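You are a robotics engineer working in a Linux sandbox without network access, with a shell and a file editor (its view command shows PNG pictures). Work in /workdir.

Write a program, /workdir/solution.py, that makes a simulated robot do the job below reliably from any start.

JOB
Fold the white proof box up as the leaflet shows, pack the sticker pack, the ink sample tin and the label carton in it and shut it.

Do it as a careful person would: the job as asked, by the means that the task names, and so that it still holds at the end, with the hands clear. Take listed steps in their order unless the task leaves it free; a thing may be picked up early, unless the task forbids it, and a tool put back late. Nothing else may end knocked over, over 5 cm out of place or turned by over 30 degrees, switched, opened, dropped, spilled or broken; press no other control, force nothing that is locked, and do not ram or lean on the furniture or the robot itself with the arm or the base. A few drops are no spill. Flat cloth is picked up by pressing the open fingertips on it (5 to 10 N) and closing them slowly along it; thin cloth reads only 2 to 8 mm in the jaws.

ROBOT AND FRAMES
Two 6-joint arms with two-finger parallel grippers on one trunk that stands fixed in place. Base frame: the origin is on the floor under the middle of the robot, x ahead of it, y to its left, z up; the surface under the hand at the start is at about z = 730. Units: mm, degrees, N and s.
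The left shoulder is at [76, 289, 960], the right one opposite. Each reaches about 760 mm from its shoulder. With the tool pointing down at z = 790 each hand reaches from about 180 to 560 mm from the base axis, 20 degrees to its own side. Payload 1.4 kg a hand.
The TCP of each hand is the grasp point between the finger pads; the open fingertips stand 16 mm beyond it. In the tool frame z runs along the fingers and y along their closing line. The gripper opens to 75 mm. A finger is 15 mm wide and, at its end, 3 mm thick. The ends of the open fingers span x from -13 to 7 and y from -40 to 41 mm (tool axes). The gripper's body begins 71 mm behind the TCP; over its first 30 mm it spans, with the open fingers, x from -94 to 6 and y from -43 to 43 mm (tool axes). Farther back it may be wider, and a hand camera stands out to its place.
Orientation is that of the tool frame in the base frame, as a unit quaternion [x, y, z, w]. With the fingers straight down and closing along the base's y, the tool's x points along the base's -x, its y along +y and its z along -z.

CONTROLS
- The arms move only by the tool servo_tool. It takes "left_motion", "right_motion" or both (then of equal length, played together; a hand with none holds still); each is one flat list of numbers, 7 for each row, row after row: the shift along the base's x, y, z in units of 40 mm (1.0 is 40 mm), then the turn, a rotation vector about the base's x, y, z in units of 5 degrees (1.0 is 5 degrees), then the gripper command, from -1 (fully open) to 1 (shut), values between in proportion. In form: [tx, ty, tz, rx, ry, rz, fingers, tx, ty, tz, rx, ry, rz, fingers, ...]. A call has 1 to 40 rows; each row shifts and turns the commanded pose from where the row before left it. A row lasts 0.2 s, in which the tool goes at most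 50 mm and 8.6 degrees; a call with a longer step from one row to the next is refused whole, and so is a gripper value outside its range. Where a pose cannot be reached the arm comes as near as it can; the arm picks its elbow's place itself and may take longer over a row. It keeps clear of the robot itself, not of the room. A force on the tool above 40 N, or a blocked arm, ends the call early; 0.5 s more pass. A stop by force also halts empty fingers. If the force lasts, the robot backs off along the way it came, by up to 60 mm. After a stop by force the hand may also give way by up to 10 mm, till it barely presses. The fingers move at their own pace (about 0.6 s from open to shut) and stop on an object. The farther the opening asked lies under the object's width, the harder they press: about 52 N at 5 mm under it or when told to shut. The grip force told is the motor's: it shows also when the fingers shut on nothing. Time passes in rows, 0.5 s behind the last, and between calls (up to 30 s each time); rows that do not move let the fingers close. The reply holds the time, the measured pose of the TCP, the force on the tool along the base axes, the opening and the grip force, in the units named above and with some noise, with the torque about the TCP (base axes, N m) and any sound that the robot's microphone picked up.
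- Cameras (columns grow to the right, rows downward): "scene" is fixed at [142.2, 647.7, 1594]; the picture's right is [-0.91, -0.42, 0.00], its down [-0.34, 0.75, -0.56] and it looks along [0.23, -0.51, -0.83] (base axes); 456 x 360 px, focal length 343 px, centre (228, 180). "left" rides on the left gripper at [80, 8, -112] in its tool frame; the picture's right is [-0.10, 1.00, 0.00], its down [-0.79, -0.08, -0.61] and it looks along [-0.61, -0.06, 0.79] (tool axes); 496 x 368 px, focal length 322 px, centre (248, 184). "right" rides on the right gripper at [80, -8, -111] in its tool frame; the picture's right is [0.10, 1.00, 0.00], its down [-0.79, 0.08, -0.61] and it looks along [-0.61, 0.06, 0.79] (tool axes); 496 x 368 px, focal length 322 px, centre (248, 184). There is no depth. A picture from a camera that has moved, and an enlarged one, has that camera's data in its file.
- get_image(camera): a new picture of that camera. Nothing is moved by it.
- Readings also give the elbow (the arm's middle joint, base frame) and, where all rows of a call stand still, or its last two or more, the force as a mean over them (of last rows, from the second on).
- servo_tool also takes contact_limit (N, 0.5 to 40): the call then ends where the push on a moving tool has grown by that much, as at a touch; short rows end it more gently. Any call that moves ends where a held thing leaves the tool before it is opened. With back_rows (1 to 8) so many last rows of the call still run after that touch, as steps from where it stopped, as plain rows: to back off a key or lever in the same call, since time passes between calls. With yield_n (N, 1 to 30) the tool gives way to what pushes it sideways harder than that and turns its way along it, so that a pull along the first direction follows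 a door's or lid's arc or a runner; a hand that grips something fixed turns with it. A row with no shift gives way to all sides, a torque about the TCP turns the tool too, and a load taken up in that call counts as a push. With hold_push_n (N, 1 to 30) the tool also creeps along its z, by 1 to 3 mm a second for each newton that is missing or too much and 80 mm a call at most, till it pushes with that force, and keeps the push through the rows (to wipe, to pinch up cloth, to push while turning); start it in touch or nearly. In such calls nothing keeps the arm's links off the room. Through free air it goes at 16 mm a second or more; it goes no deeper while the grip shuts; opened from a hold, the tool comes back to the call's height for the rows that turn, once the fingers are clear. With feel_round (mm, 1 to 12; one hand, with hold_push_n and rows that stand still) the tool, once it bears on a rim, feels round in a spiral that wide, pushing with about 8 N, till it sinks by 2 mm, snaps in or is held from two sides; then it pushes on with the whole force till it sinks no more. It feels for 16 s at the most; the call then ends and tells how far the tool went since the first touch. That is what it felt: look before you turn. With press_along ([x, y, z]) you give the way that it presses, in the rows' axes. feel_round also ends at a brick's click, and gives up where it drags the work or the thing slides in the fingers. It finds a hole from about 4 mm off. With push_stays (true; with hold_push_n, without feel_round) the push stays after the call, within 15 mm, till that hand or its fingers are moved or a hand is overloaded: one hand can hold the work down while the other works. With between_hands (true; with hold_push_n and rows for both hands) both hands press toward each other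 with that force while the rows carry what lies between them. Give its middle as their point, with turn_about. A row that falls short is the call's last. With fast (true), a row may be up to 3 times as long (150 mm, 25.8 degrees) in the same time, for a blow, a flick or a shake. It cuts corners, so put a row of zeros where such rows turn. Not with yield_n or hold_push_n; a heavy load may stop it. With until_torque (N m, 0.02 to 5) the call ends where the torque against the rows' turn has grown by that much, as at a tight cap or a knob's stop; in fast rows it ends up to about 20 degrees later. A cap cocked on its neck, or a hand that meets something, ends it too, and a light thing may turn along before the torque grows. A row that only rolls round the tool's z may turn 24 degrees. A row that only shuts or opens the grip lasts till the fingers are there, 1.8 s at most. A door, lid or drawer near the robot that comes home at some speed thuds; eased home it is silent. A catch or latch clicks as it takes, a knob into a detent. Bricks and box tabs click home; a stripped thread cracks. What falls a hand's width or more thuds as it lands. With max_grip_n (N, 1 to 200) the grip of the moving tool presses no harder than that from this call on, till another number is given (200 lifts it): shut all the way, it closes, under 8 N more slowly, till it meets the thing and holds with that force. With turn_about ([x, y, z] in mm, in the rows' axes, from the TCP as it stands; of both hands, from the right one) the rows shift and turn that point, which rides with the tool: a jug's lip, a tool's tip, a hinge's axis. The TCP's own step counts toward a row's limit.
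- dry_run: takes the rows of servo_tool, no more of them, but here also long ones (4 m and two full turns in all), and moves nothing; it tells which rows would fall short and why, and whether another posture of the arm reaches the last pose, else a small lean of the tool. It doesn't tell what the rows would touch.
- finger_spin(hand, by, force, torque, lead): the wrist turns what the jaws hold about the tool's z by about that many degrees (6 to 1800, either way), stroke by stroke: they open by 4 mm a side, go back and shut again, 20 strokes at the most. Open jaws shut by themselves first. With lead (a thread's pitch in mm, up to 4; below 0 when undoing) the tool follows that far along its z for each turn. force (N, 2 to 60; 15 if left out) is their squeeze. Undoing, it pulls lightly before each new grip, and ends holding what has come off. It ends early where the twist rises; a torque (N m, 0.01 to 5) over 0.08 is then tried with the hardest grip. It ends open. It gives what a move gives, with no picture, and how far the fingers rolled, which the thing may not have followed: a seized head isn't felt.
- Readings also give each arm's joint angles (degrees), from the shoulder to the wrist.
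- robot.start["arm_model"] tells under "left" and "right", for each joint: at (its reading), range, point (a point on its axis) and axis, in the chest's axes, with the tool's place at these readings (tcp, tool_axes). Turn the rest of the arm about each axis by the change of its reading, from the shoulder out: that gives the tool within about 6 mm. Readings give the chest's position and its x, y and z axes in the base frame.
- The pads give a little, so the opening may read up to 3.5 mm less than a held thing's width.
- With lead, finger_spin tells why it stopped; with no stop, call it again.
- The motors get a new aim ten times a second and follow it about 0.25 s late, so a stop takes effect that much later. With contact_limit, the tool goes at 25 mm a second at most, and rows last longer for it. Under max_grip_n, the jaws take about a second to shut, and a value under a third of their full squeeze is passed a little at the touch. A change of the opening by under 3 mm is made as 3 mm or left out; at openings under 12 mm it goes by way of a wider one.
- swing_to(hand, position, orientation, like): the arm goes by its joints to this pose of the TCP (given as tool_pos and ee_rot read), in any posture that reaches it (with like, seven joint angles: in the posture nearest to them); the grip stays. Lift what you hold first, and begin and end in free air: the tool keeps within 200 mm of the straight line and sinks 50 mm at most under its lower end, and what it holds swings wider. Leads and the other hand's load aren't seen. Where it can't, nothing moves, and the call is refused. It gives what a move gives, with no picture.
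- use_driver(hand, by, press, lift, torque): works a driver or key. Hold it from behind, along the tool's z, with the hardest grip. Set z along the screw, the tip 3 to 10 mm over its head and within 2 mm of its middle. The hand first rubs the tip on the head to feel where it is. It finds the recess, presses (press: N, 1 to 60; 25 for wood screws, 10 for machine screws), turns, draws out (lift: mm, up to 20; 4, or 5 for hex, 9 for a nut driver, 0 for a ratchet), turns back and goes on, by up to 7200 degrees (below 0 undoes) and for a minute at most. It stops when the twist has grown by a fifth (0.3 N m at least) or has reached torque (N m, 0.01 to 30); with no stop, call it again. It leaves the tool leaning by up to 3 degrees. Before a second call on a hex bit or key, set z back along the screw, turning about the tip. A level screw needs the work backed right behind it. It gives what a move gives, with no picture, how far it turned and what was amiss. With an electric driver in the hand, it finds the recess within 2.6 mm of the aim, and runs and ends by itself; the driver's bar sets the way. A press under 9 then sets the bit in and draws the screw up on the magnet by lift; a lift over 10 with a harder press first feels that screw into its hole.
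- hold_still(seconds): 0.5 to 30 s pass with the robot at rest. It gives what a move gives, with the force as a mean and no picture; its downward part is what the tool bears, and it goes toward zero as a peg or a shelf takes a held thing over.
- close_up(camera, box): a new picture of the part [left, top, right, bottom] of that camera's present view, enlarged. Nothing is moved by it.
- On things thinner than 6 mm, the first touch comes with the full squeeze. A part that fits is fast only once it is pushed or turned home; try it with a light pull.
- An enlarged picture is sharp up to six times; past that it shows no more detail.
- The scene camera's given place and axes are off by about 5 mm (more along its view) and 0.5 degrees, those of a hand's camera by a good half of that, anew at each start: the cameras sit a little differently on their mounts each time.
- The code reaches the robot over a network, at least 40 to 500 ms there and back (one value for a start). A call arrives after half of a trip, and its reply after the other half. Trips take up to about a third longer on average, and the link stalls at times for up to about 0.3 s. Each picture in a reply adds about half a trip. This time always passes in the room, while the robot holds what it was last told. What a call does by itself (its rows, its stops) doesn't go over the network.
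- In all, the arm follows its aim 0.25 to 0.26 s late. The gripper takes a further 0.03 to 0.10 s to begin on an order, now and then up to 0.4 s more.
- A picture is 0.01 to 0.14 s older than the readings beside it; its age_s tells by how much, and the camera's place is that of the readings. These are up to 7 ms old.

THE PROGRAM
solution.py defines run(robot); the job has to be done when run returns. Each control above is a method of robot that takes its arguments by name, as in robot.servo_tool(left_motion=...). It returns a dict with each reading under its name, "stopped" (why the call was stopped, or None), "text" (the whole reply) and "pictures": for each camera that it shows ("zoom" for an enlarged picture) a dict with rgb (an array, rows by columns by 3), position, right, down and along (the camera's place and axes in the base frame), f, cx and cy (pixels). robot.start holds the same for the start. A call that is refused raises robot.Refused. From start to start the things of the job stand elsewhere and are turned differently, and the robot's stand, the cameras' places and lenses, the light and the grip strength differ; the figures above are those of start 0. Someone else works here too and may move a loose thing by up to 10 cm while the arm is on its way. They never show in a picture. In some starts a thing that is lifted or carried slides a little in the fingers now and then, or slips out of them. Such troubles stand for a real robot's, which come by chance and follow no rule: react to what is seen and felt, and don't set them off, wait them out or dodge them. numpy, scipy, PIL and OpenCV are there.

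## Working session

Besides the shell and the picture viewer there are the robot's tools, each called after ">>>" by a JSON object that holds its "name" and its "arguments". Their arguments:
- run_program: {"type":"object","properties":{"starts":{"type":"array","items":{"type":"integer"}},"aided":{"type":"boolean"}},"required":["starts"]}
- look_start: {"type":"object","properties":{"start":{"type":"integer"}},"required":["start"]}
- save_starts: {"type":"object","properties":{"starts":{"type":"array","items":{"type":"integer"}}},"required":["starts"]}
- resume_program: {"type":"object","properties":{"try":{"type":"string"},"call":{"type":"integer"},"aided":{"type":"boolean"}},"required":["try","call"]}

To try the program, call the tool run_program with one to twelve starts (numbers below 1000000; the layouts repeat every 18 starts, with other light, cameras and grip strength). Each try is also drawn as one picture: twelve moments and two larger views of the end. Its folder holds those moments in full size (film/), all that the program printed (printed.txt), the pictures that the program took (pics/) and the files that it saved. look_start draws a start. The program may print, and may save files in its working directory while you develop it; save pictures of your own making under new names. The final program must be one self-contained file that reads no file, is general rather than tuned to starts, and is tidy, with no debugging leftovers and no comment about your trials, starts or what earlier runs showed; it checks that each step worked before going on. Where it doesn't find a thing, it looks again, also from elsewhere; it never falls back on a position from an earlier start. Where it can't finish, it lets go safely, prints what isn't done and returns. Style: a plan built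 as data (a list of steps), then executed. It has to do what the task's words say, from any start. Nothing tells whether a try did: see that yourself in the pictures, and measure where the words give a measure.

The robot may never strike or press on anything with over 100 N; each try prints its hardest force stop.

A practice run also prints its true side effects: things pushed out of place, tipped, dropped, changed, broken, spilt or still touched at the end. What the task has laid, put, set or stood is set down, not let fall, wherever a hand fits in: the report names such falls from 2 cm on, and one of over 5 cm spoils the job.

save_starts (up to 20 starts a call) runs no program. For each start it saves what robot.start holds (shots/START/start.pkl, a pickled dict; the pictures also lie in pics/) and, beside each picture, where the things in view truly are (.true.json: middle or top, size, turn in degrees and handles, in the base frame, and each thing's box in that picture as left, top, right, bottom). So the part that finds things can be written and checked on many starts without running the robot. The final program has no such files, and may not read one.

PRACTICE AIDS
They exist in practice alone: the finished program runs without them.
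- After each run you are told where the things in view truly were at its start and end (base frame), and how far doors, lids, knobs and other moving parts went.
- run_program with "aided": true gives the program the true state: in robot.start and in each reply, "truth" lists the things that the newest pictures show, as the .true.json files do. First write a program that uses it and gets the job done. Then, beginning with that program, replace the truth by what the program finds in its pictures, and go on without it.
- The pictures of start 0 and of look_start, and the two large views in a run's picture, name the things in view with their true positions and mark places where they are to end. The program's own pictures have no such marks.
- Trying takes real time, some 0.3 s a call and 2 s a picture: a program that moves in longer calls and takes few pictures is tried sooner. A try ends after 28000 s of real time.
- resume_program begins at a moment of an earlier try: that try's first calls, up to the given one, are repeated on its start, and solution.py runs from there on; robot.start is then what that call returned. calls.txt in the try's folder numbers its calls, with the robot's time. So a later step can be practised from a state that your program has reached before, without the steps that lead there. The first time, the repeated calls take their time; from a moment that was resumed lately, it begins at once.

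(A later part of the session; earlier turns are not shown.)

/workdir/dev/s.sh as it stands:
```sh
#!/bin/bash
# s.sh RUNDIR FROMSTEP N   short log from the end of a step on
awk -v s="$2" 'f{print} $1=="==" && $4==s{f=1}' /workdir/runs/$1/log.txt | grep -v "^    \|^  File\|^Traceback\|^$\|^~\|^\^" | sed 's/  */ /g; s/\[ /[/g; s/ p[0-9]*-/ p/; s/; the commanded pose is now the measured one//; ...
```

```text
truly, parts that move: white proof box left front ear turns from 90 (shut) to 0 (open) degrees: -0 at the start, -0.3 to 151.3 on the way, 89.6 at the end; white proof box left side turns from 90 (shut) to 0 (open) degrees: 0 at the start, 0 to 127.8 on the way, 89.5 at the end; white proof box front wall turns from 90 (shut) to 0 (open) degrees: -0 at the start, -1.5 to 94.6 on the way, 89.5 at the end; white proof box wall top turns from 90 (shut) to 0 (open) degrees: -0 at the start, -0.2 to 80.1 on the way, 79.9 at the end; white proof box inner wall turns from 90 (shut) to 0 (open) degrees: -0 at the start, -0 to 124.7 on the way, 99.2 at the end; white proof box left back ear turns from 90 (shut) to 0 (open) degrees: 0 at the start, -0.3 to 157.3 on the way, 89.6 at the end; white proof box back wall turns from 90 (shut) to 0 (open) degrees: -0 at the start, -1.6 to 90.6 on the way, 89.4 at the end; white proof box right front ear turns from 90 (shut) to 0 (open) degrees: -0 at the start, -13.1 to 150.7 on the way, 89.6 at the end

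start 149: the program ran to its end; ended at 2449 s after 1372 calls; force stops 2, the hardest at 40 N; side effects: none; picture: runs/111_start149/film.png
truly, at the start (base frame, mm): white proof box middle [410.0, 108.0, 731.0], turned -23.0 degrees; sticker pack middle [542.0, -231.0, 749.0], turned 101.0 degrees; white proof box inside top [411.0, 110.0, 733.0], turned -23.0 degrees; ink sample tin middle [454.0, -239.0, 753.0], turned 98.0 degrees; label carton middle [366.0, -262.0, 752.0], turned 94.0 degrees; white proof box left side middle [303.0, 154.0, 731.0], turned to 0.0 degrees (shut 90.0, open 0.0); white proof box left front ear middle [259.0, 51.0, 731.0], turned to -0.0 degrees (shut 90.0, open 0.0); white proof box front wall middle [366.0, 6.0, 731.0], turned to -0.0 degrees (shut 90.0, open 0.0); white proof box wall top middle [355.0, -21.0, 731.0], turned to -0.0 degrees (shut 90.0, open 0.0); white proof box inner wall middle [344.0, -46.0, 731.0], turned to -0.0 degrees (shut 90.0, open 0.0); white proof box left back ear middle [347.0, 256.0, 731.0], turned to 0.0 degrees (shut 90.0, open 0.0); white proof box back wall middle [454.0, 211.0, 731.0], turned to -0.0 degrees (shut 90.0, open 0.0); white proof box right side middle [517.0, 62.0, 731.0], turned to 0.0 degrees (shut 90.0, open 0.0); white proof box right front ear middle [473.0, -41.0, 731.0], turned to -0.0 degrees (shut 90.0, open 0.0); white proof box right back ear middle [561.0, 164.0, 731.0], turned to 0.0 degrees (shut 90.0, open 0.0); white proof box left lid wing middle [400.0, 354.0, 731.0], turned to 0.0 degrees (shut 90.0, open 0.0)
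truly, at the end (base frame, mm): white proof box middle [384.0, 102.0, 731.0], turned 14.0 degrees; sticker pack middle [369.0, 69.0, 743.0], turned -166.0 degrees; white proof box inside top [383.0, 104.0, 733.0], turned 14.0 degrees; ink sample tin middle [414.0, 142.0, 747.0], turned 70.0 degrees; proofs board middle [450.0, -245.0, 737.0], turned 98.0 degrees; white proof box back wall middle [362.0, 187.0, 757.0], turned to 87.7 degrees (shut 90.0, open 0.0); white proof box right back ear middle [425.0, 198.0, 757.0], turned to 92.1 degrees (shut 90.0, open 0.0); white proof box left back ear middle [302.0, 166.0, 756.0], turned to 92.4 degrees (shut 90.0, open 0.0); white proof box left front ear middle [345.0, 6.0, 756.0], turned to 89.6 degrees (shut 90.0, open 0.0); white proof box wall top middle [405.0, 21.0, 782.0], turned to 84.2 degrees (shut 90.0, open 0.0); white proof box front wall middle [405.0, 18.0, 757.0], turned to 89.5 degrees (shut 90.0, open 0.0); white proof box inner wall middle [404.0, 25.0, 758.0], turned to 94.9 degrees (shut 90.0, open 0.0); white proof box lid middle [382.0, 109.0, 782.0], turned to 91.8 degrees (shut 90.0, open 0.0); white proof box right lid wing middle [464.0, 126.0, 763.0], turned to 98.9 degrees (shut 90.0, open 0.0); white proof box right side middle [473.0, 125.0, 757.0], turned to 89.6 degrees (shut 90.0, open 0.0); white proof box left side middle [296.0, 79.0, 757.0], turned to 90.7 degrees (shut 90.0, open 0.0)
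truly, parts that move: white proof box left side turns from 90 (shut) to 0 (open) degrees: 0 at the start, 0 to 142.8 on the way, 90.7 at the end; white proof box left front ear turns from 90 (shut) to 0 (open) degrees: -0 at the start, -18.7 to 151.6 on the way, 89.6 at the end; white proof box front wall turns from 90 (shut) to 0 (open) degrees: -0 at the start, -0.8 to 94.4 on the way, 89.5 at the end; white proof box wall top turns from 90 (shut) to 0 (open) degrees: -0 at the start, -0.4 to 85.3 on the way, 84.2 at the end; white proof box inner wall turns from 90 (shut) to 0 (open) degrees: -0 at the start, -0 to 125.8 on the way, 94.9 at the end; white proof box left back ear turns from 90 (shut) to 0 (open) degrees: 0 at the start, -18.6 to 156.8 on the way, 92.4 at the end; white proof box back wall turns from 90 (shut) to 0 (open) degrees: -0 at the start, -2.3 to 90.6 on the way, 87.7 at the end; white proof box right side turns from 90 (shut) to 0 (open) degrees: 0 at the start, 0 to 147.5 on the way, 89.6 at the end

start 151: the program ran to its end; ended at 2694 s after 1295 calls; force stops 1, the hardest at 40 N; side effects: none; picture: runs/111_start151/film.png
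truly, at the start (base frame, mm): white proof box middle [381.0, 82.0, 731.0], turned -11.0 degrees; sticker pack middle [390.0, -270.0, 749.0], turned 167.0 degrees; white proof box inside top [381.0, 84.0, 733.0], turned -11.0 degrees; ink sample tin middle [361.0, -353.0, 753.0], turned 164.0 degrees; label carton middle [344.0, -442.0, 752.0], turned 160.0 degrees; white proof box left front ear middle [245.0, -6.0, 731.0], turned to -0.0 degrees (shut 90.0, open 0.0); white proof box front wall middle [359.0, -28.0, 731.0], turned to -0.0 degrees (shut 90.0, open 0.0); white proof box wall top middle [354.0, -55.0, 731.0], turned to -0.0 degrees (shut 90.0, open 0.0); white proof box left side middle [266.0, 105.0, 731.0], turned to 0.0 degrees (shut 90.0, open 0.0); white proof box inner wall middle [348.0, -83.0, 731.0], turned to -0.0 degrees (shut 90.0, open 0.0); white proof box right front ear middle [474.0, -51.0, 731.0], turned to -0.0 degrees (shut 90.0, open 0.0); white proof box left back ear middle [288.0, 214.0, 731.0], turned to 0.0 degrees (shut 90.0, open 0.0); proofs board middle [364.0, -359.0, 737.0], turned 164.0 degrees; white proof box right side middle [495.0, 60.0, 731.0], turned to 0.0 degrees (shut 90.0, open 0.0); white proof box back wall middle [402.0, 192.0, 731.0], turned to -0.0 degrees (shut 90.0, open 0.0); white proof box right back ear middle [517.0, 169.0, 731.0], turned to 0.0 degrees (shut 90.0, open 0.0)
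truly, at the end (base frame, mm): white proof box middle [389.0, 138.0, 731.0], turned -1.0 degrees; sticker pack middle [369.0, 106.0, 743.0], turned 180.0 degrees; white proof box inside top [389.0, 139.0, 733.0], turned -1.0 degrees; ink sample tin middle [430.0, 169.0, 747.0], turned -118.0 degrees; label carton middle [357.0, 175.0, 746.0], turned 177.0 degrees; white proof box lid flap middle [390.0, 193.0, 940.0], turned to 38.6 degrees (shut 90.0, open 0.0); white proof box left lid wing middle [305.0, 214.0, 847.0], turned to 94.6 degrees (shut 90.0, open 0.0); white proof box lid middle [391.0, 232.0, 850.0], turned to 53.8 degrees (shut 90.0, open 0.0); white proof box left side middle [298.0, 139.0, 757.0], turned to 90.2 degrees (shut 90.0, open 0.0); white proof box left front ear middle [326.0, 55.0, 756.0], turned to 89.6 degrees (shut 90.0, open 0.0); white proof box wall top middle [388.0, 54.0, 782.0], turned to 88.5 degrees (shut 90.0, open 0.0); white proof box left back ear middle [327.0, 222.0, 756.0], turned to 89.0 degrees (shut 90.0, open 0.0); white proof box inner wall middle [388.0, 58.0, 757.0], turned to 90.7 degrees (shut 90.0, open 0.0); white proof box front wall middle [388.0, 51.0, 757.0], turned to 89.4 degrees (shut 90.0, open 0.0); white proof box right lid wing middle [475.0, 212.0, 847.0], turned to 96.3 degrees (shut 90.0, open 0.0); white proof box back wall middle [391.0, 240.0, 751.0], turned to 52.2 degrees (shut 90.0, open 0.0)
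truly, parts that move: white proof box left front ear turns from 90 (shut) to 0 (open) degrees: -0 at the start, -14.7 to 151.5 on the way, 89.6 at the end; white proof box front wall turns from 90 (shut) to 0 (open) degrees: -0 at the start, -1.1 to 93.6 on the way, 89.4 at the end; white proof box wall top turns from 90 (shut) to 0 (open) degrees: -0 at the start, -0.3 to 90.3 on the way, 88.5 at the end; white proof box left side turns from 90 (shut) to 0 (open) degrees: 0 at the start, 0 to 141.7 on the way, 90.2 at the end; white proof box inner wall turns from 90 (shut) to 0 (open) degrees: -0 at the start, -0 to 124.6 on the way, 90.7 at the end; white proof box right front ear turns from 90 (shut) to 0 (open) degrees: -0 at the start, -17.4 to 150.8 on the way, 89.6 at the end; white proof box left back ear turns from 90 (shut) to 0 (open) degrees: 0 at the start, -14.7 to 157.4 on the way, 89 at the end; white proof box right side turns from 90 (shut) to 0 (open) degrees: 0 at the start, 0 to 143.8 on the way, 91.4 at the end

start 153: the program ran to its end; ended at 2148 s after 1163 calls; force stops 1, the hardest at 40 N; side effects: none; picture: runs/111_start153/film.png
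truly, at the start (base frame, mm): white proof box middle [474.0, 153.0, 731.0], turned -15.0 degrees; sticker pack middle [500.0, -378.0, 749.0], turned 29.0 degrees; white proof box inside top [475.0, 154.0, 733.0], turned -15.0 degrees; ink sample tin middle [466.0, -297.0, 753.0], turned 26.0 degrees; label carton middle [419.0, -220.0, 752.0], turned 22.0 degrees; white proof box left front ear middle [333.0, 74.0, 731.0], turned to -0.0 degrees (shut 90.0, open 0.0); white proof box left side middle [362.0, 182.0, 731.0], turned to 0.0 degrees (shut 90.0, open 0.0); proofs board middle [460.0, -294.0, 737.0], turned 26.0 degrees; white proof box wall top middle [439.0, 17.0, 731.0], turned to -0.0 degrees (shut 90.0, open 0.0); white proof box inner wall middle [432.0, -10.0, 731.0], turned to -0.0 degrees (shut 90.0, open 0.0); white proof box front wall middle [446.0, 45.0, 731.0], turned to -0.0 degrees (shut 90.0, open 0.0); white proof box left back ear middle [390.0, 290.0, 731.0], turned to 0.0 degrees (shut 90.0, open 0.0); white proof box right front ear middle [559.0, 14.0, 731.0], turned to -0.0 degrees (shut 90.0, open 0.0); white proof box back wall middle [503.0, 261.0, 731.0], turned to -0.0 degrees (shut 90.0, open 0.0); white proof box right side middle [587.0, 123.0, 731.0], turned to 0.0 degrees (shut 90.0, open 0.0)
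truly, at the end (base frame, mm): white proof box middle [408.0, 99.0, 731.0], turned 15.0 degrees; white proof box inside top [407.0, 100.0, 733.0], turned 15.0 degrees; proofs board middle [460.0, -294.0, 737.0], turned 26.0 degrees; white proof box back wall middle [385.0, 183.0, 757.0], turned to 88.7 degrees (shut 90.0, open 0.0); white proof box left back ear middle [326.0, 161.0, 756.0], turned to 94.6 degrees (shut 90.0, open 0.0); white proof box right back ear middle [448.0, 196.0, 757.0], turned to 89.5 degrees (shut 90.0, open 0.0); white proof box wall top middle [429.0, 18.0, 781.0], turned to 93.0 degrees (shut 90.0, open 0.0); white proof box front wall middle [430.0, 15.0, 757.0], turned to 89.4 degrees (shut 90.0, open 0.0); white proof box inner wall middle [428.0, 22.0, 757.0], turned to 86.2 degrees (shut 90.0, open 0.0); white proof box lid middle [406.0, 105.0, 778.0], turned to 93.6 degrees (shut 90.0, open 0.0); white proof box left side middle [320.0, 75.0, 757.0], turned to 90.7 degrees (shut 90.0, open 0.0); white proof box right lid wing middle [489.0, 124.0, 759.0], turned to 96.5 degrees (shut 90.0, open 0.0); white proof box right side middle [496.0, 122.0, 757.0], turned to 89.6 degrees (shut 90.0, open 0.0)
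truly, parts that move: white proof box left front ear turns from 90 (shut) to 0 (open) degrees: -0 at the start, -26.2 to 151.5 on the way, 89.6 at the end; white proof box left side turns from 90 (shut) to 0 (open) degrees: 0 at the start, 0 to 145.5 on the way, 90.7 at the end; white proof box wall top turns from 90 (shut) to 0 (open) degrees: -0 at the start, -0.4 to 94.9 on the way, 93 at the end; white proof box inner wall turns from 90 (shut) to 0 (open) degrees: -0 at the start, -0 to 126.5 on the way, 86.2 at the end; white proof box front wall turns from 90 (shut) to 0 (open) degrees: -0 at the start, -2.6 to 90.9 on the way, 89.4 at the end; white proof box left back ear turns from 90 (shut) to 0 (open) degrees: 0 at the start, -26.2 to 158 on the way, 94.6 at the end; white proof box right front ear turns from 90 (shut) to 0 (open) degrees: -0 at the start, -0.4 to 151 on the way, 89.6 at the end; white proof box back wall turns from 90 (shut) to 0 (open) degrees: -0 at the start, -1.7 to 90.7 on the way, 88.7 at the end

start 154: the program ran to its end; ended at 2368 s after 1181 calls; force stops 1, the hardest at 40 N; side effects: none; picture: runs/111_start154/film.png
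truly, at the start (base frame, mm): white proof box middle [382.0, 142.0, 731.0], turned 3.0 degrees; sticker pack middle [514.0, -198.0, 749.0], turned 161.0 degrees; white proof box inside top [382.0, 144.0, 733.0], turned 3.0 degrees; ink sample tin middle [476.0, -277.0, 753.0], turned 158.0 degrees; label carton middle [450.0, -364.0, 752.0], turned 154.0 degrees; white proof box left front ear middle [272.0, 23.0, 731.0], turned to -0.0 degrees (shut 90.0, open 0.0); white proof box left side middle [265.0, 135.0, 731.0], turned to -0.0 degrees (shut 90.0, open 0.0); white proof box front wall middle [389.0, 31.0, 731.0], turned to -0.0 degrees (shut 90.0, open 0.0); white proof box wall top middle [390.0, 3.0, 731.0], turned to -0.0 degrees (shut 90.0, open 0.0); white proof box inner wall middle [392.0, -25.0, 731.0], turned to -0.0 degrees (shut 90.0, open 0.0); proofs board middle [479.0, -284.0, 737.0], turned 158.0 degrees; white proof box left back ear middle [259.0, 246.0, 731.0], turned to 0.0 degrees (shut 90.0, open 0.0); white proof box right front ear middle [505.0, 37.0, 731.0], turned to -0.0 degrees (shut 90.0, open 0.0); white proof box back wall middle [375.0, 254.0, 731.0], turned to -0.0 degrees (shut 90.0, open 0.0); white proof box right side middle [498.0, 150.0, 731.0], turned to 0.0 degrees (shut 90.0, open 0.0); white proof box right back ear middle [491.0, 261.0, 731.0], turned to 0.0 degrees (shut 90.0, open 0.0)
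truly, at the end (base frame, mm): white proof box middle [376.0, 96.0, 731.0], turned 15.0 degrees; sticker pack middle [366.0, 61.0, 743.0], turned -165.0 degrees; white proof box inside top [376.0, 98.0, 733.0], turned 15.0 degrees; ink sample tin middle [410.0, 133.0, 747.0], turned -125.0 degrees; proofs board middle [479.0, -284.0, 737.0], turned 158.0 degrees; white proof box back wall middle [355.0, 180.0, 757.0], turned to 90.5 degrees (shut 90.0, open 0.0); white proof box left back ear middle [294.0, 159.0, 757.0], turned to 93.6 degrees (shut 90.0, open 0.0); white proof box right back ear middle [418.0, 191.0, 757.0], turned to 94.1 degrees (shut 90.0, open 0.0); white proof box left front ear middle [337.0, 0.0, 757.0], turned to 89.6 degrees (shut 90.0, open 0.0); white proof box wall top middle [397.0, 15.0, 782.0], turned to 84.6 degrees (shut 90.0, open 0.0); white proof box front wall middle [398.0, 12.0, 757.0], turned to 89.4 degrees (shut 90.0, open 0.0); white proof box inner wall middle [396.0, 19.0, 758.0], turned to 94.6 degrees (shut 90.0, open 0.0); white proof box lid middle [375.0, 101.0, 782.0], turned to 89.4 degrees (shut 90.0, open 0.0); white proof box right lid wing middle [478.0, 124.0, 788.0], turned to -18.8 degrees (shut 90.0, open 0.0); white proof box right side middle [465.0, 119.0, 757.0], turned to 89.1 degrees (shut 90.0, open 0.0); white proof box left side middle [287.0, 73.0, 757.0], turned to 89.2 degrees (shut 90.0, open 0.0)
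truly, parts that move: white proof box left front ear turns from 90 (shut) to 0 (open) degrees: -0 at the start, -13.3 to 151.2 on the way, 89.6 at the end; white proof box left side turns from 90 (shut) to 0 (open) degrees: -0 at the start, -0 to 140.9 on the way, 89.2 at the end; white proof box front wall turns from 90 (shut) to 0 (open) degrees: -0 at the start, -1.1 to 91.4 on the way, 89.4 at the end; white proof box wall top turns from 90 (shut) to 0 (open) degrees: -0 at the start, -3.1 to 85.8 on the way, 84.6 at the end; white proof box inner wall turns from 90 (shut) to 0 (open) degrees: -0 at the start, -0 to 126.1 on the way, 94.6 at the end; white proof box left back ear turns from 90 (shut) to 0 (open) degrees: 0 at the start, -13.3 to 156.3 on the way, 93.6 at the end; white proof box right front ear turns from 90 (shut) to 0 (open) degrees: -0 at the start, -27.4 to 150.9 on the way, 89.6 at the end; white proof box back wall turns from 90 (shut) to 0 (open) degrees: -0 at the start, -1.9 to 91.6 on the way, 90.5 at the end

start 155: the program ran to its end; ended at 2680 s after 1126 calls; force stops 0; side effects: none; picture: runs/111_start155/film.png
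truly, at the start (base frame, mm): white proof box middle [343.0, 19.0, 731.0], turned 6.0 degrees; sticker pack middle [423.0, -231.0, 749.0], turned -158.0 degrees; white proof box inside top [343.0, 20.0, 733.0], turned 6.0 degrees; ink sample tin middle [447.0, -316.0, 753.0], turned -161.0 degrees; label carton middle [485.0, -399.0, 752.0], turned -165.0 degrees; white proof box left side middle [227.0, 6.0, 731.0], turned to 0.0 degrees (shut 90.0, open 0.0); white proof box left back ear middle [216.0, 117.0, 731.0], turned to 0.0 degrees (shut 90.0, open 0.0); white proof box back wall middle [331.0, 130.0, 731.0], turned to -0.0 degrees (shut 90.0, open 0.0); white proof box left front ear middle [239.0, -105.0, 731.0], turned to -0.0 degrees (shut 90.0, open 0.0); white proof box front wall middle [354.0, -93.0, 731.0], turned to -0.0 degrees (shut 90.0, open 0.0); white proof box wall top middle [357.0, -121.0, 731.0], turned to -0.0 degrees (shut 90.0, open 0.0); white proof box right side middle [459.0, 31.0, 731.0], turned to 0.0 degrees (shut 90.0, open 0.0); proofs board middle [453.0, -320.0, 737.0], turned -161.0 degrees; white proof box inner wall middle [360.0, -149.0, 731.0], turned to -0.0 degrees (shut 90.0, open 0.0); white proof box right back ear middle [447.0, 141.0, 731.0], turned to 0.0 degrees (shut 90.0, open 0.0); white proof box right front ear middle [470.0, -81.0, 731.0], turned to -0.0 degrees (shut 90.0, open 0.0)
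truly, at the end (base frame, mm): white proof box middle [379.0, 97.0, 731.0], turned -1.0 degrees; sticker pack middle [359.0, 68.0, 743.0], turned 179.0 degrees; white proof box inside top [379.0, 99.0, 733.0], turned -1.0 degrees; ink sample tin middle [417.0, 127.0, 747.0], turned -160.0 degrees; proofs board middle [453.0, -320.0, 737.0], turned -161.0 degrees; white proof box left back ear middle [317.0, 182.0, 757.0], turned to 90.2 degrees (shut 90.0, open 0.0); white proof box back wall middle [381.0, 184.0, 757.0], turned to 87.8 degrees (shut 90.0, open 0.0); white proof box right back ear middle [444.0, 178.0, 756.0], turned to 92.0 degrees (shut 90.0, open 0.0); white proof box wall top middle [377.0, 13.0, 782.0], turned to 81.8 degrees (shut 90.0, open 0.0); white proof box left front ear middle [315.0, 15.0, 757.0], turned to 89.6 degrees (shut 90.0, open 0.0); white proof box front wall middle [377.0, 10.0, 757.0], turned to 89.5 degrees (shut 90.0, open 0.0); white proof box inner wall middle [377.0, 17.0, 758.0], turned to 97.3 degrees (shut 90.0, open 0.0); white proof box lid flap middle [377.0, 22.0, 754.0], turned to 85.3 degrees (shut 90.0, open 0.0); white proof box left lid wing middle [295.0, 103.0, 759.0], turned to 97.0 degrees (shut 90.0, open 0.0); white proof box lid middle [379.0, 104.0, 778.0], turned to 94.5 degrees (shut 90.0, open 0.0); white proof box left side middle [287.0, 99.0, 757.0], turned to 89.6 degrees (shut 90.0, open 0.0)
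truly, parts that move: white proof box left side turns from 90 (shut) to 0 (open) degrees: 0 at the start, 0 to 139.4 on the way, 89.6 at the end; white proof box left back ear turns from 90 (shut) to 0 (open) degrees: 0 at the start, -7.1 to 157.2 on the way, 90.2 at the end; white proof box back wall turns from 90 (shut) to 0 (open) degrees: -0 at the start, -0.2 to 90.6 on the way, 87.8 at the end; white proof box left front ear turns from 90 (shut) to 0 (open) degrees: -0 at the start, -6.8 to 151.6 on the way, 89.6 at the end; white proof box front wall turns from 90 (shut) to 0 (open) degrees: -0 at the start, -3.5 to 92.8 on the way, 89.5 at the end; white proof box wall top turns from 90 (shut) to 0 (open) degrees: -0 at the start, -0.5 to 82.2 on the way, 81.8 at the end; white proof box right side turns from 90 (shut) to 0 (open) degrees: 0 at the start, 0 to 143.1 on the way, 91.5 at the end; white proof box inner wall turns from 90 (shut) to 0 (open) degrees: -0 at the start, -0 to 124.4 on the way, 97.3 at the end

start 157: the program ran to its end; ended at 2729 s after 1226 calls; force stops 1, the hardest at 40 N; side effects: none; picture: runs/111_start157/film.png
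truly, at the start (base frame, mm): white proof box middle [362.0, 59.0, 731.0], turned -11.0 degrees; sticker pack middle [306.0, -268.0, 749.0], turned -82.0 degrees; white proof box inside top [362.0, 61.0, 733.0], turned -11.0 degrees; ink sample tin middle [394.0, -265.0, 753.0], turned -85.0 degrees; label carton middle [483.0, -249.0, 752.0], turned -89.0 degrees; proofs board middle [398.0, -260.0, 737.0], turned -85.0 degrees; white proof box left side middle [247.0, 81.0, 731.0], turned to 0.0 degrees (shut 90.0, open 0.0); white proof box back wall middle [383.0, 169.0, 731.0], turned to -0.0 degrees (shut 90.0, open 0.0); white proof box front wall middle [340.0, -51.0, 731.0], turned to -0.0 degrees (shut 90.0, open 0.0); white proof box left back ear middle [269.0, 190.0, 731.0], turned to 0.0 degrees (shut 90.0, open 0.0); white proof box left front ear middle [226.0, -29.0, 731.0], turned to -0.0 degrees (shut 90.0, open 0.0); white proof box wall top middle [335.0, -79.0, 731.0], turned to -0.0 degrees (shut 90.0, open 0.0); white proof box right side middle [476.0, 37.0, 731.0], turned to 0.0 degrees (shut 90.0, open 0.0); white proof box inner wall middle [330.0, -106.0, 731.0], turned to -0.0 degrees (shut 90.0, open 0.0); white proof box right back ear middle [497.0, 146.0, 731.0], turned to 0.0 degrees (shut 90.0, open 0.0); white proof box right front ear middle [455.0, -74.0, 731.0], turned to -0.0 degrees (shut 90.0, open 0.0)
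truly, at the end (base frame, mm): white proof box middle [373.0, 85.0, 731.0], turned 6.0 degrees; white proof box inside top [373.0, 87.0, 733.0], turned 6.0 degrees; label carton middle [341.0, 115.0, 746.0], turned -174.0 degrees; proofs board middle [398.0, -260.0, 737.0], turned -85.0 degrees; white proof box back wall middle [364.0, 171.0, 757.0], turned to 89.8 degrees (shut 90.0, open 0.0); white proof box left back ear middle [301.0, 161.0, 757.0], turned to 90.4 degrees (shut 90.0, open 0.0); white proof box right back ear middle [428.0, 175.0, 757.0], turned to 89.6 degrees (shut 90.0, open 0.0); white proof box left front ear middle [320.0, -5.0, 757.0], turned to 89.6 degrees (shut 90.0, open 0.0); white proof box wall top middle [382.0, 2.0, 782.0], turned to 81.2 degrees (shut 90.0, open 0.0); white proof box front wall middle [382.0, -1.0, 757.0], turned to 89.5 degrees (shut 90.0, open 0.0); white proof box inner wall middle [382.0, 6.0, 758.0], turned to 97.9 degrees (shut 90.0, open 0.0); white proof box lid middle [373.0, 90.0, 778.0], turned to 92.6 degrees (shut 90.0, open 0.0); white proof box left side middle [282.0, 75.0, 757.0], turned to 89.8 degrees (shut 90.0, open 0.0); white proof box right lid wing middle [457.0, 97.0, 759.0], turned to 96.3 degrees (shut 90.0, open 0.0); white proof box right side middle [465.0, 95.0, 757.0], turned to 89.5 degrees (shut 90.0, open 0.0)
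truly, parts that move: white proof box left side turns from 90 (shut) to 0 (open) degrees: 0 at the start, 0 to 137.7 on the way, 89.8 at the end; white proof box back wall turns from 90 (shut) to 0 (open) degrees: -0 at the start, -1.1 to 90.5 on the way, 89.8 at the end; white proof box front wall turns from 90 (shut) to 0 (open) degrees: -0 at the start, -1.3 to 95.4 on the way, 89.5 at the end; white proof box left back ear turns from 90 (shut) to 0 (open) degrees: 0 at the start, -6.4 to 157.3 on the way, 90.4 at the end; white proof box left front ear turns from 90 (shut) to 0 (open) degrees: -0 at the start, -6.5 to 151.4 on the way, 89.6 at the end; white proof box wall top turns from 90 (shut) to 0 (open) degrees: -0 at the start, -0.3 to 82.2 on the way, 81.2 at the end; white proof box right side turns from 90 (shut) to 0 (open) degrees: 0 at the start, 0 to 134.5 on the way, 89.5 at the end; white proof box inner wall turns from 90 (shut) to 0 (open) degrees: -0 at the start, -0 to 126.7 on the way, 97.9 at the end

start 158: the program ran to its end; ended at 2382 s after 1177 calls; force stops 1, the hardest at 40 N; side effects: none; picture: runs/111_start158/film.png
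truly, at the start (base frame, mm): white proof box middle [484.0, 165.0, 731.0], turned -13.0 degrees; sticker pack middle [419.0, -212.0, 749.0], turned -62.0 degrees; white proof box inside top [484.0, 166.0, 733.0], turned -13.0 degrees; ink sample tin middle [502.0, -180.0, 753.0], turned -65.0 degrees; label carton middle [580.0, -134.0, 752.0], turned -69.0 degrees; white proof box left side middle [370.0, 191.0, 731.0], turned to 0.0 degrees (shut 90.0, open 0.0); white proof box left front ear middle [345.0, 81.0, 731.0], turned to -0.0 degrees (shut 90.0, open 0.0); white proof box front wall middle [459.0, 56.0, 731.0], turned to -0.0 degrees (shut 90.0, open 0.0); white proof box wall top middle [453.0, 28.0, 731.0], turned to -0.0 degrees (shut 90.0, open 0.0); proofs board middle [504.0, -173.0, 737.0], turned -65.0 degrees; white proof box inner wall middle [446.0, 1.0, 731.0], turned to -0.0 degrees (shut 90.0, open 0.0); white proof box left back ear middle [396.0, 299.0, 731.0], turned to 0.0 degrees (shut 90.0, open 0.0); white proof box back wall middle [509.0, 274.0, 731.0], turned to -0.0 degrees (shut 90.0, open 0.0); white proof box right side middle [598.0, 139.0, 731.0], turned to 0.0 degrees (shut 90.0, open 0.0); white proof box right front ear middle [572.0, 29.0, 731.0], turned to -0.0 degrees (shut 90.0, open 0.0); white proof box left lid wing middle [430.0, 405.0, 731.0], turned to 0.0 degrees (shut 90.0, open 0.0)
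truly, at the end (base frame, mm): white proof box middle [424.0, 81.0, 731.0], turned 9.0 degrees; sticker pack middle [411.0, 51.0, 743.0], turned 11.0 degrees; white proof box inside top [423.0, 83.0, 733.0], turned 9.0 degrees; ink sample tin middle [459.0, 119.0, 747.0], turned 21.0 degrees; label carton middle [389.0, 112.0, 746.0], turned 10.0 degrees; proofs board middle [504.0, -173.0, 737.0], turned -65.0 degrees; white proof box left back ear middle [348.0, 154.0, 757.0], turned to 89.5 degrees (shut 90.0, open 0.0); white proof box back wall middle [410.0, 167.0, 757.0], turned to 88.8 degrees (shut 90.0, open 0.0); white proof box left front ear middle [376.0, -11.0, 757.0], turned to 89.6 degrees (shut 90.0, open 0.0); white proof box wall top middle [437.0, -1.0, 781.0], turned to 92.6 degrees (shut 90.0, open 0.0); white proof box right back ear middle [473.0, 174.0, 757.0], turned to 90.4 degrees (shut 90.0, open 0.0); white proof box front wall middle [438.0, -4.0, 757.0], turned to 89.4 degrees (shut 90.0, open 0.0); white proof box inner wall middle [437.0, 3.0, 757.0], turned to 86.6 degrees (shut 90.0, open 0.0); white proof box left side middle [333.0, 67.0, 757.0], turned to 89.5 degrees (shut 90.0, open 0.0); white proof box lid middle [423.0, 87.0, 778.0], turned to 93.5 degrees (shut 90.0, open 0.0)
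truly, parts that move: white proof box left side turns from 90 (shut) to 0 (open) degrees: 0 at the start, 0 to 140.8 on the way, 89.5 at the end; white proof box left front ear turns from 90 (shut) to 0 (open) degrees: -0 at the start, -12.9 to 151.9 on the way, 89.6 at the end; white proof box front wall turns from 90 (shut) to 0 (open) degrees: -0 at the start, -1.6 to 94.6 on the way, 89.4 at the end; white proof box wall top turns from 90 (shut) to 0 (open) degrees: -0 at the start, -0.3 to 94.3 on the way, 92.6 at the end; white proof box inner wall turns from 90 (shut) to 0 (open) degrees: -0 at the start, -0 to 123 on the way, 86.6 at the end; white proof box left back ear turns from 90 (shut) to 0 (open) degrees: 0 at the start, -12.9 to 157 on the way, 89.5 at the end; white proof box back wall turns from 90 (shut) to 0 (open) degrees: -0 at the start, -0.7 to 90.5 on the way, 88.8 at the end; white proof box right side turns from 90 (shut) to 0 (open) degrees: 0 at the start, 0 to 147.1 on the way, 89.6 at the end

start 160: the program ran to its end; ended at 2188 s after 1151 calls; force stops 0; side effects: none; picture: runs/111_start160/film.png
truly, at the start (base frame, mm): white proof box middle [454.0, 100.0, 731.0], turned -12.0 degrees; sticker pack middle [530.0, -173.0, 749.0], turned -135.0 degrees; white proof box inside top [454.0, 102.0, 733.0], turned -12.0 degrees; ink sample tin middle [585.0, -242.0, 753.0], turned -138.0 degrees; label carton middle [651.0, -303.0, 752.0], turned -142.0 degrees; white proof box left side middle [339.0, 123.0, 731.0], turned to 0.0 degrees (shut 90.0, open 0.0); white proof box left front ear middle [317.0, 13.0, 731.0], turned to -0.0 degrees (shut 90.0, open 0.0); white proof box left back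 ear middle [362.0, 232.0, 731.0], turned to 0.0 degrees (shut 90.0, open 0.0); white proof box front wall middle [431.0, -9.0, 731.0], turned to -0.0 degrees (shut 90.0, open 0.0); white proof box wall top middle [425.0, -37.0, 731.0], turned to -0.0 degrees (shut 90.0, open 0.0); white proof box back wall middle [476.0, 210.0, 731.0], turned to -0.0 degrees (shut 90.0, open 0.0); white proof box inner wall middle [420.0, -65.0, 731.0], turned to -0.0 degrees (shut 90.0, open 0.0); white proof box left lid wing middle [394.0, 338.0, 731.0], turned to 0.0 degrees (shut 90.0, open 0.0); white proof box right side middle [568.0, 77.0, 731.0], turned to 0.0 degrees (shut 90.0, open 0.0); white proof box right front ear middle [545.0, -34.0, 731.0], turned to -0.0 degrees (shut 90.0, open 0.0); white proof box lid middle [497.0, 314.0, 731.0], turned to 0.0 degrees (shut 90.0, open 0.0)
truly, at the end (base frame, mm): white proof box middle [428.0, 79.0, 731.0], turned 9.0 degrees; sticker pack middle [414.0, 46.0, 743.0], turned -170.0 degrees; white proof box inside top [428.0, 81.0, 733.0], turned 9.0 degrees; ink sample tin middle [462.0, 115.0, 747.0], turned -97.0 degrees; label carton middle [391.0, 105.0, 746.0], turned -171.0 degrees; proofs board middle [592.0, -242.0, 737.0], turned -138.0 degrees; white proof box left back ear middle [353.0, 150.0, 756.0], turned to 92.3 degrees (shut 90.0, open 0.0); white proof box back wall middle [415.0, 165.0, 757.0], turned to 87.8 degrees (shut 90.0, open 0.0); white proof box left front ear middle [380.0, -13.0, 757.0], turned to 89.6 degrees (shut 90.0, open 0.0); white proof box wall top middle [441.0, -4.0, 782.0], turned to 90.2 degrees (shut 90.0, open 0.0); white proof box front wall middle [442.0, -7.0, 757.0],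 turned to 89.4 degrees (shut 90.0, open 0.0); white proof box right back ear middle [479.0, 170.0, 757.0], turned to 92.2 degrees (shut 90.0, open 0.0); white proof box inner wall middle [441.0, 0.0, 757.0], turned to 88.9 degrees (shut 90.0, open 0.0); white proof box left side middle [338.0, 65.0, 757.0], turned to 90.0 degrees (shut 90.0, open 0.0); white proof box lid middle [427.0, 86.0, 780.0], turned to 93.0 degrees (shut 90.0, open 0.0)
truly, parts that move: white proof box left side turns from 90 (shut) to 0 (open) degrees: 0 at the start, 0 to 139.5 on the way, 90 at the end; white proof box left front ear turns from 90 (shut) to 0 (open) degrees: -0 at the start, -10.2 to 151.7 on the way, 89.6 at the end; white proof box left back ear turns from 90 (shut) to 0 (open) degrees: 0 at the start, -10.2 to 157.3 on the way, 92.3 at the end; white proof box front wall turns from 90 (shut) to 0 (open) degrees: -0 at the start, -2.2 to 95.9 on the way, 89.4 at the end; white proof box wall top turns from 90 (shut) to 0 (open) degrees: -0 at the start, -0.4 to 91.8 on the way, 90.2 at the end; white proof box back wall turns from 90 (shut) to 0 (open) degrees: -0 at the start, -1.5 to 90.6 on the way, 87.8 at the end; white proof box inner wall turns from 90 (shut) to 0 (open) degrees: -0 at the start, -0 to 125.1 on the way, 88.9 at the end; white proof box left lid wing turns from 90 (shut) to 0 (open) degrees: 0 at the start, 0 to 161.9 on the way, 96.5 at the end

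start 161: the program ran to its end; ended at 2156 s after 1182 calls; force stops 0; side effects: none; picture: runs/111_start161/film.png
truly, at the start (base frame, mm): white proof box middle [283.0, 120.0, 731.0], turned -15.0 degrees; sticker pack middle [351.0, -342.0, 749.0], turned 24.0 degrees; white proof box inside top [284.0, 121.0, 733.0], turned -15.0 degrees; ink sample tin middle [324.0, -258.0, 753.0], turned 21.0 degrees; label carton middle [283.0, -177.0, 752.0], turned 17.0 degrees; white proof box front wall middle [255.0, 11.0, 731.0], turned to -0.0 degrees (shut 90.0, open 0.0); white proof box wall top middle [248.0, -16.0, 731.0], turned to -0.0 degrees (shut 90.0, open 0.0); proofs board middle [318.0, -255.0, 737.0], turned 21.0 degrees; white proof box inner wall middle [241.0, -43.0, 731.0], turned to -0.0 degrees (shut 90.0, open 0.0); white proof box right front ear middle [368.0, -19.0, 731.0], turned to -0.0 degrees (shut 90.0, open 0.0); white proof box right side middle [396.0, 90.0, 731.0], turned to 0.0 degrees (shut 90.0, open 0.0); white proof box left side middle [170.0, 149.0, 731.0], turned to -0.0 degrees (shut 90.0, open 0.0); white proof box back wall middle [311.0, 228.0, 731.0], turned to -0.0 degrees (shut 90.0, open 0.0); white proof box right back ear middle [424.0, 198.0, 731.0], turned to 0.0 degrees (shut 90.0, open 0.0); white proof box left back ear middle [199.0, 256.0, 731.0], turned to 0.0 degrees (shut 90.0, open 0.0); white proof box lid middle [338.0, 331.0, 731.0], turned to 0.0 degrees (shut 90.0, open 0.0)
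truly, at the end (base frame, mm): white proof box middle [388.0, 29.0, 731.0], turned 6.0 degrees; sticker pack middle [374.0, -6.0, 743.0], turned 8.0 degrees; white proof box inside top [387.0, 31.0, 733.0], turned 6.0 degrees; ink sample tin middle [431.0, 66.0, 747.0], turned -31.0 degrees; label carton middle [349.0, 55.0, 746.0], turned 6.0 degrees; proofs board middle [318.0, -255.0, 737.0], turned 21.0 degrees; white proof box left front ear middle [334.0, -60.0, 756.0], turned to 89.6 degrees (shut 90.0, open 0.0); white proof box wall top middle [396.0, -54.0, 782.0], turned to 88.6 degrees (shut 90.0, open 0.0); white proof box front wall middle [396.0, -57.0, 757.0], turned to 89.4 degrees (shut 90.0, open 0.0); white proof box inner wall middle [395.0, -50.0, 757.0], turned to 90.6 degrees (shut 90.0, open 0.0); white proof box lid flap middle [395.0, -46.0, 754.0], turned to 85.1 degrees (shut 90.0, open 0.0); white proof box left side middle [297.0, 20.0, 757.0], turned to 90.4 degrees (shut 90.0, open 0.0); white proof box left lid wing middle [302.0, 25.0, 759.0], turned to 94.9 degrees (shut 90.0, open 0.0); white proof box left back ear middle [316.0, 106.0, 756.0], turned to 89.5 degrees (shut 90.0, open 0.0); white proof box back wall middle [379.0, 116.0, 757.0], turned to 87.6 degrees (shut 90.0, open 0.0); white proof box lid middle [387.0, 36.0, 778.0], turned to 94.7 degrees (shut 90.0, open 0.0)
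truly, parts that move: white proof box front wall turns from 90 (shut) to 0 (open) degrees: -0 at the start, -2.6 to 93.2 on the way, 89.4 at the end; white proof box wall top turns from 90 (shut) to 0 (open) degrees: -0 at the start, -0.4 to 90.1 on the way, 88.6 at the end; white proof box inner wall turns from 90 (shut) to 0 (open) degrees: -0 at the start, -0 to 126.6 on the way, 90.6 at the end; white proof box right front ear turns from 90 (shut) to 0 (open) degrees: -0 at the start, -21.7 to 151.2 on the way, 89.6 at the end; white proof box right side turns from 90 (shut) to 0 (open) degrees: 0 at the start, 0 to 143.9 on the way, 91.3 at the end; white proof box left side turns from 90 (shut) to 0 (open) degrees: -0 at the start, -0 to 140.8 on the way, 90.4 at the end; white proof box back wall turns from 90 (shut) to 0 (open) degrees: -0 at the start, -0.8 to 90.6 on the way, 87.6 at the end; white proof box right back ear turns from 90 (shut) to 0 (open) degrees: 0 at the start, -21.7 to 155.4 on the way, 89.5 at the end
```

```bash
cd /workdir && echo 151; W=150 bash dev/s.sh 111_start151 4 70 | grep -v "spot"; echo; echo 154;  W=150 bash dev/s.sh 111_start154 4 50 | grep -v "spot"
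```

```text
151
 ratchet[20,1,40] p84 [389 157 -16.7] s0 LW=11(11)
 ratchet[20,1,40] p86 [387 158 -16.7] s0 LW=27(28)
 ratchet[20,1,40] p88 [385 159 -16.4] s0 LW=59(58)
 roll[20,1,128] p90 [384 159 -16.1] s0 LW=71(75)
 lay[20,-1] p92 [384 160 -15.8] s0 LW=97(96)
== 710 5 fold the left wing of the lid
 route ratchet 3/3 [384 160 -15.8] -> [360 160 -7.5] 1s
 carry[0,0,1,0] p93 [349 159 -8.4] s0.86
 ratchet[0,-1,52] p95 [347 159 -8.6] s0 RW=9(8)
 !! 750 ratchet<fold_up (left hand): the arm was blocked (hand on something outside)
 ratchet[0,-1,52] p97 [345 158 -8.2] s0 RW=31(29)
 ratchet[0,-1,52] p99 [342 158 -7.1] s0 RW=57(62)
 roll[-20,-1,149] p101 [353 161 -6.2] s0 RW=89(90)
 lay[0,-1] p103 [353 160 -6.4] s0 RW=97(97)
== 814 6 fold the right wing of the lid
 ratchet[20,1,52] p105 [351 160 -6.7] s0 FL=29(28)
 ratchet[20,1,52] p107 [352 160 -6.6] s0 FL=65(65)
== 853 7 fold the flap of the lid
 route lift_lid 8/8 [352 160 -6.6] -> [360 100 7.5] 3s
 carry[1,0,1,0] p108 [368 94 6.7] s0.83
 lift_lid[-1,0,46] p110 [371 94 6.6] s0 FL=61(66)
 T 893 [12 173.9][12 173.9] R[-28 -4.8] w0 lid3 p111 [-4 0 -0.1] LID=30 FL=65
 swing_lid[40] p113 [371 94 6.5] s0 LID=16(14) FL=65(65)
== 905 8 raise the back wall and the lid
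 swing_lid[40] p115 [369 94 6.6] s0.81
 transfer[180,0,0,0] p119 [368 94 6.8] s0.78
 transfer[150,-20,8,0] p123 [368 94 6.7] s0.79
== 989 9 pack the three items
 transfer[180,-10,0,0] p127 [371 94 6.5] s0.84
 T 1004 HOLD off0 (90, -55) [392 155.7][392 155.7] R[-86 37.7] w22 lid15 p128 [-3 -0 -0 ] BW=44 FL=65
 T 1009 [113 85.1][144 53.7] R[-86 37.5] w22 lid15 p129 [-3 -0 -0 ] BW=67 LID=14
 T 1012 [82 87.9][114 56.5] R[-86 37.6] w22 lid15 p130 [-3 -0 -0 ] BW=85 LID=17
 T 1017 [56 76.7][87 45.8] R[-86 37.3] w22 lid15 p131 [-3 -1 -0 ] BW=90 LID=46 FL=65
 T 1022 [49 74.4][80 42.8] R[-88 34.1] w22 lid15 p132 [-4 -8 -1 ] BW=90 LID=50 FL=65
 T 1027 [47 72.3][81 44.3] R[-88 34.1] w22 lid15 p133 [-4 -8 -1 ] BW=90 LID=54 FL=65
 T 1031 [45 66.1][82 40.9] R[-88 34.1] w22 lid15 p134 [-4 -8 -1 ] BW=90 LID=64 FL=65
 T 1033 [45 65.7][83 40.6] R[-88 34.1] w22 lid15 p135 [-4 -8 -1 ] BW=90 LID=64 FL=65
 T 1044 SIGHT felt64 [50 66.3][86 41.2] R[-84 253.3] w0 lid64 p137 [-5 -3 -1 ] BW=90 LID=64 FL=65
 T 1053 [49 65.7][85 40.6] R[-80 99.8] w0 lid64 p138 [-5 -3 -1 ] BW=90 LID=66 FL=71
 T 1057 [47 65.9][84 41.3] R[-73 92 ] w0 lid65 p139 [-5 -3 -1 ] BW=88 LID=69 FL=88
 T 1059 [49 64.3][86 40.4] R[-67 91.7] w0 lid66 p140 [-5 -3 -1 ] BW=85 LID=75 FL=94
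 T 1064 [50 59.7][90 39.2] R[-67 82.5] w0 lid70 p141 [-4 1 -1 ] BW=86 LID=82 FL=69
 T 1070 [50 56.8][91 39.5] R[-68 70.2] w0 lid75 p142 [-4 3 -1 ] BW=87 LID=85 FL=58
 T 1076 [47 53 ][90 39.1] R[-70 59.2] w0 lid80 p143 [-4 3 -1 ] BW=89 LID=88 FL=34
 press_lid[90,-20] p145 [369 88 5.8] s0 BW=53(52) LID=53(54) FL=45(43)
PRINT Once more, since the lid does not stay shut
== 1096 trouble
 press_lid[90,-20] p147 [370 88 5.7] s0.77
 route hold2 2/2 [370 88 5.7] -> [380 120 0.] 0s
 slide[150,-30] p148 [366 88 5.4] s0.60
 route hold2 2/2 [366 88 5.4] -> [360 120 0.] 0s
 slide[300,15] p151 [370 90 5.7] s0 BW=49(46) LID=55(50)
 route hold2 2/2 [370 90 5.7] -> [380 120 0.] 0s
PRINT Once more, since the box is not to be made out
== 1157 trouble
 carry[1,-25,-1,20] p157 [379 100 3.2] s0 BW=46(46) LID=51(50)
 route hold2 2/2 [379 100 3.2] -> [380 140 0.] 0s
 carry[0,25,-1,-20] p158 [382 123 1.7] s0.73
 route hold2 2/2 [382 123 1.7] -> [380 140 0.] 0s
 carry[0,25,-1,-20] p159 [377 144 -0.3] s0.67

154
 route ratchet 3/3 [437 212 -16.1] -> [400 200 0.] 1s
 carry[0,0,1,0] p79 [390 200 -0.5] s0 IW=89(94)
 ratchet[20,1,40] p81 [389 200 -0.8] s0 IW=88(94) LW=21(21)
 ratchet[20,-1,46] p83 [390 201 -0.8] s0 IW=87(94) LW=40(40)
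 ratchet[20,-1,40] p85 [389 200 -0.7] s0 IW=87(94) LID=4(0) LW=66(66)
 lay[20,-1] p87 [388 201 -0.6] s0 IW=87(94) BW=-4(-0) LID=5(0) LW=99(97)
== 689 5 fold the left wing of the lid
 route ratchet 3/3 [388 201 -0.6] -> [380 200 7.5] 0s
 carry[0,0,-1,0] p88 [377 195 7 ] s0 IW=88(94) LID=5(-0)
 ratchet[0,-1,52] p90 [376 197 6.4] s0 IW=88(94) LID=4(0)
 !! 726 ratchet<fold_up (left hand): the arm was blocked (hand on something outside)
 ratchet[20,-1,52] p92 [374 196 6.5] s0 IW=88(94) RW=26(25)
 ratchet[20,-1,52] p94 [371 195 7 ] s0 IW=88(94) RW=35(36)
 ratchet[20,-1,52] p96 [371 195 7.1] s0 IW=88(94) RW=66(67)
 lay[0,-1] p98 [368 193 9.7] s0 IW=88(94)
 lay[0,1] p100 [363 185 14.5] s0 IW=88(94) RW=70(70)
 lay[0,1] p102 [354 174 19.5] s0 IW=88(94)
 route lay 1/1 [354 174 19.5] -> [380 180 15.] 0s
 carry[1,0,1,0] p103 [387 174 14.9] s0 IW=88(94)
 !! 846 lay<fold_up (left hand):  40 N
 lay[0,1] p105 [385 171 17 ] s0 IW=88(94)
 lay[20,1] p107 [383 169 18.6] s0 IW=88(94) RW=90(90)
== 872 6 fold the right wing of the lid
 ratchet[-20,1,40] p109 [384 170 18.8] s0 IW=88(94) FL=26(18) RW=90(72)
 ratchet[-20,1,40] p111 [386 169 19.1] s0 IW=87(94) LID=4(0) FL=36(36) RW=90(72)
 ratchet[-20,1,40] p113 [387 170 19.1] s0 IW=87(94) BW=-5(-0) LID=5(-0) FL=60(60) RW=90(72)
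== 932 7 fold the flap of the lid
 route lift_lid 8/8 [387 170 19.1] -> [380 120 15.] 2s
 carry[0,0,-1,0] p114 [383 109 15.5] s0 IW=88(94) BW=-4(-0) LID=5(0) RW=90(72)
 lift_lid[-1,0,46] p116 [387 112 15.5] s0 IW=89(94) FL=58(62) RW=90(73)
 T 973 [11 173.9][11 173.9] R[-28 -4.1] w0 lid2 p117 [-4 -2 0.4] BW=90 LID=31 FL=62
 swing_lid[40] p119 [386 111 15.3] s0 IW=89(94) LID=16(14) FL=63(62) RW=91(73)
== 985 8 raise the back wall and the lid
 swing_lid[40] p121 [385 110 15.3] s0 IW=89(94)
 transfer[180,-10,0,0] p125 [385 109 15.2] s0 IW=89(94)
 transfer[300,-30,0,0] p129 [384 110 15.5] s0 IW=89(94)
== 1070 9 pack the three items
 transfer[180,-20,0,0] p133 [384 112 15.4] s0 IW=89(94) RW=90(73)
 T 1085 HOLD off0 (90, -55) [375 157.8][375 157.8] R[-83 33.6] w22 lid17 p134 [-2 -3 -0.5] BW=44 FL=62
```

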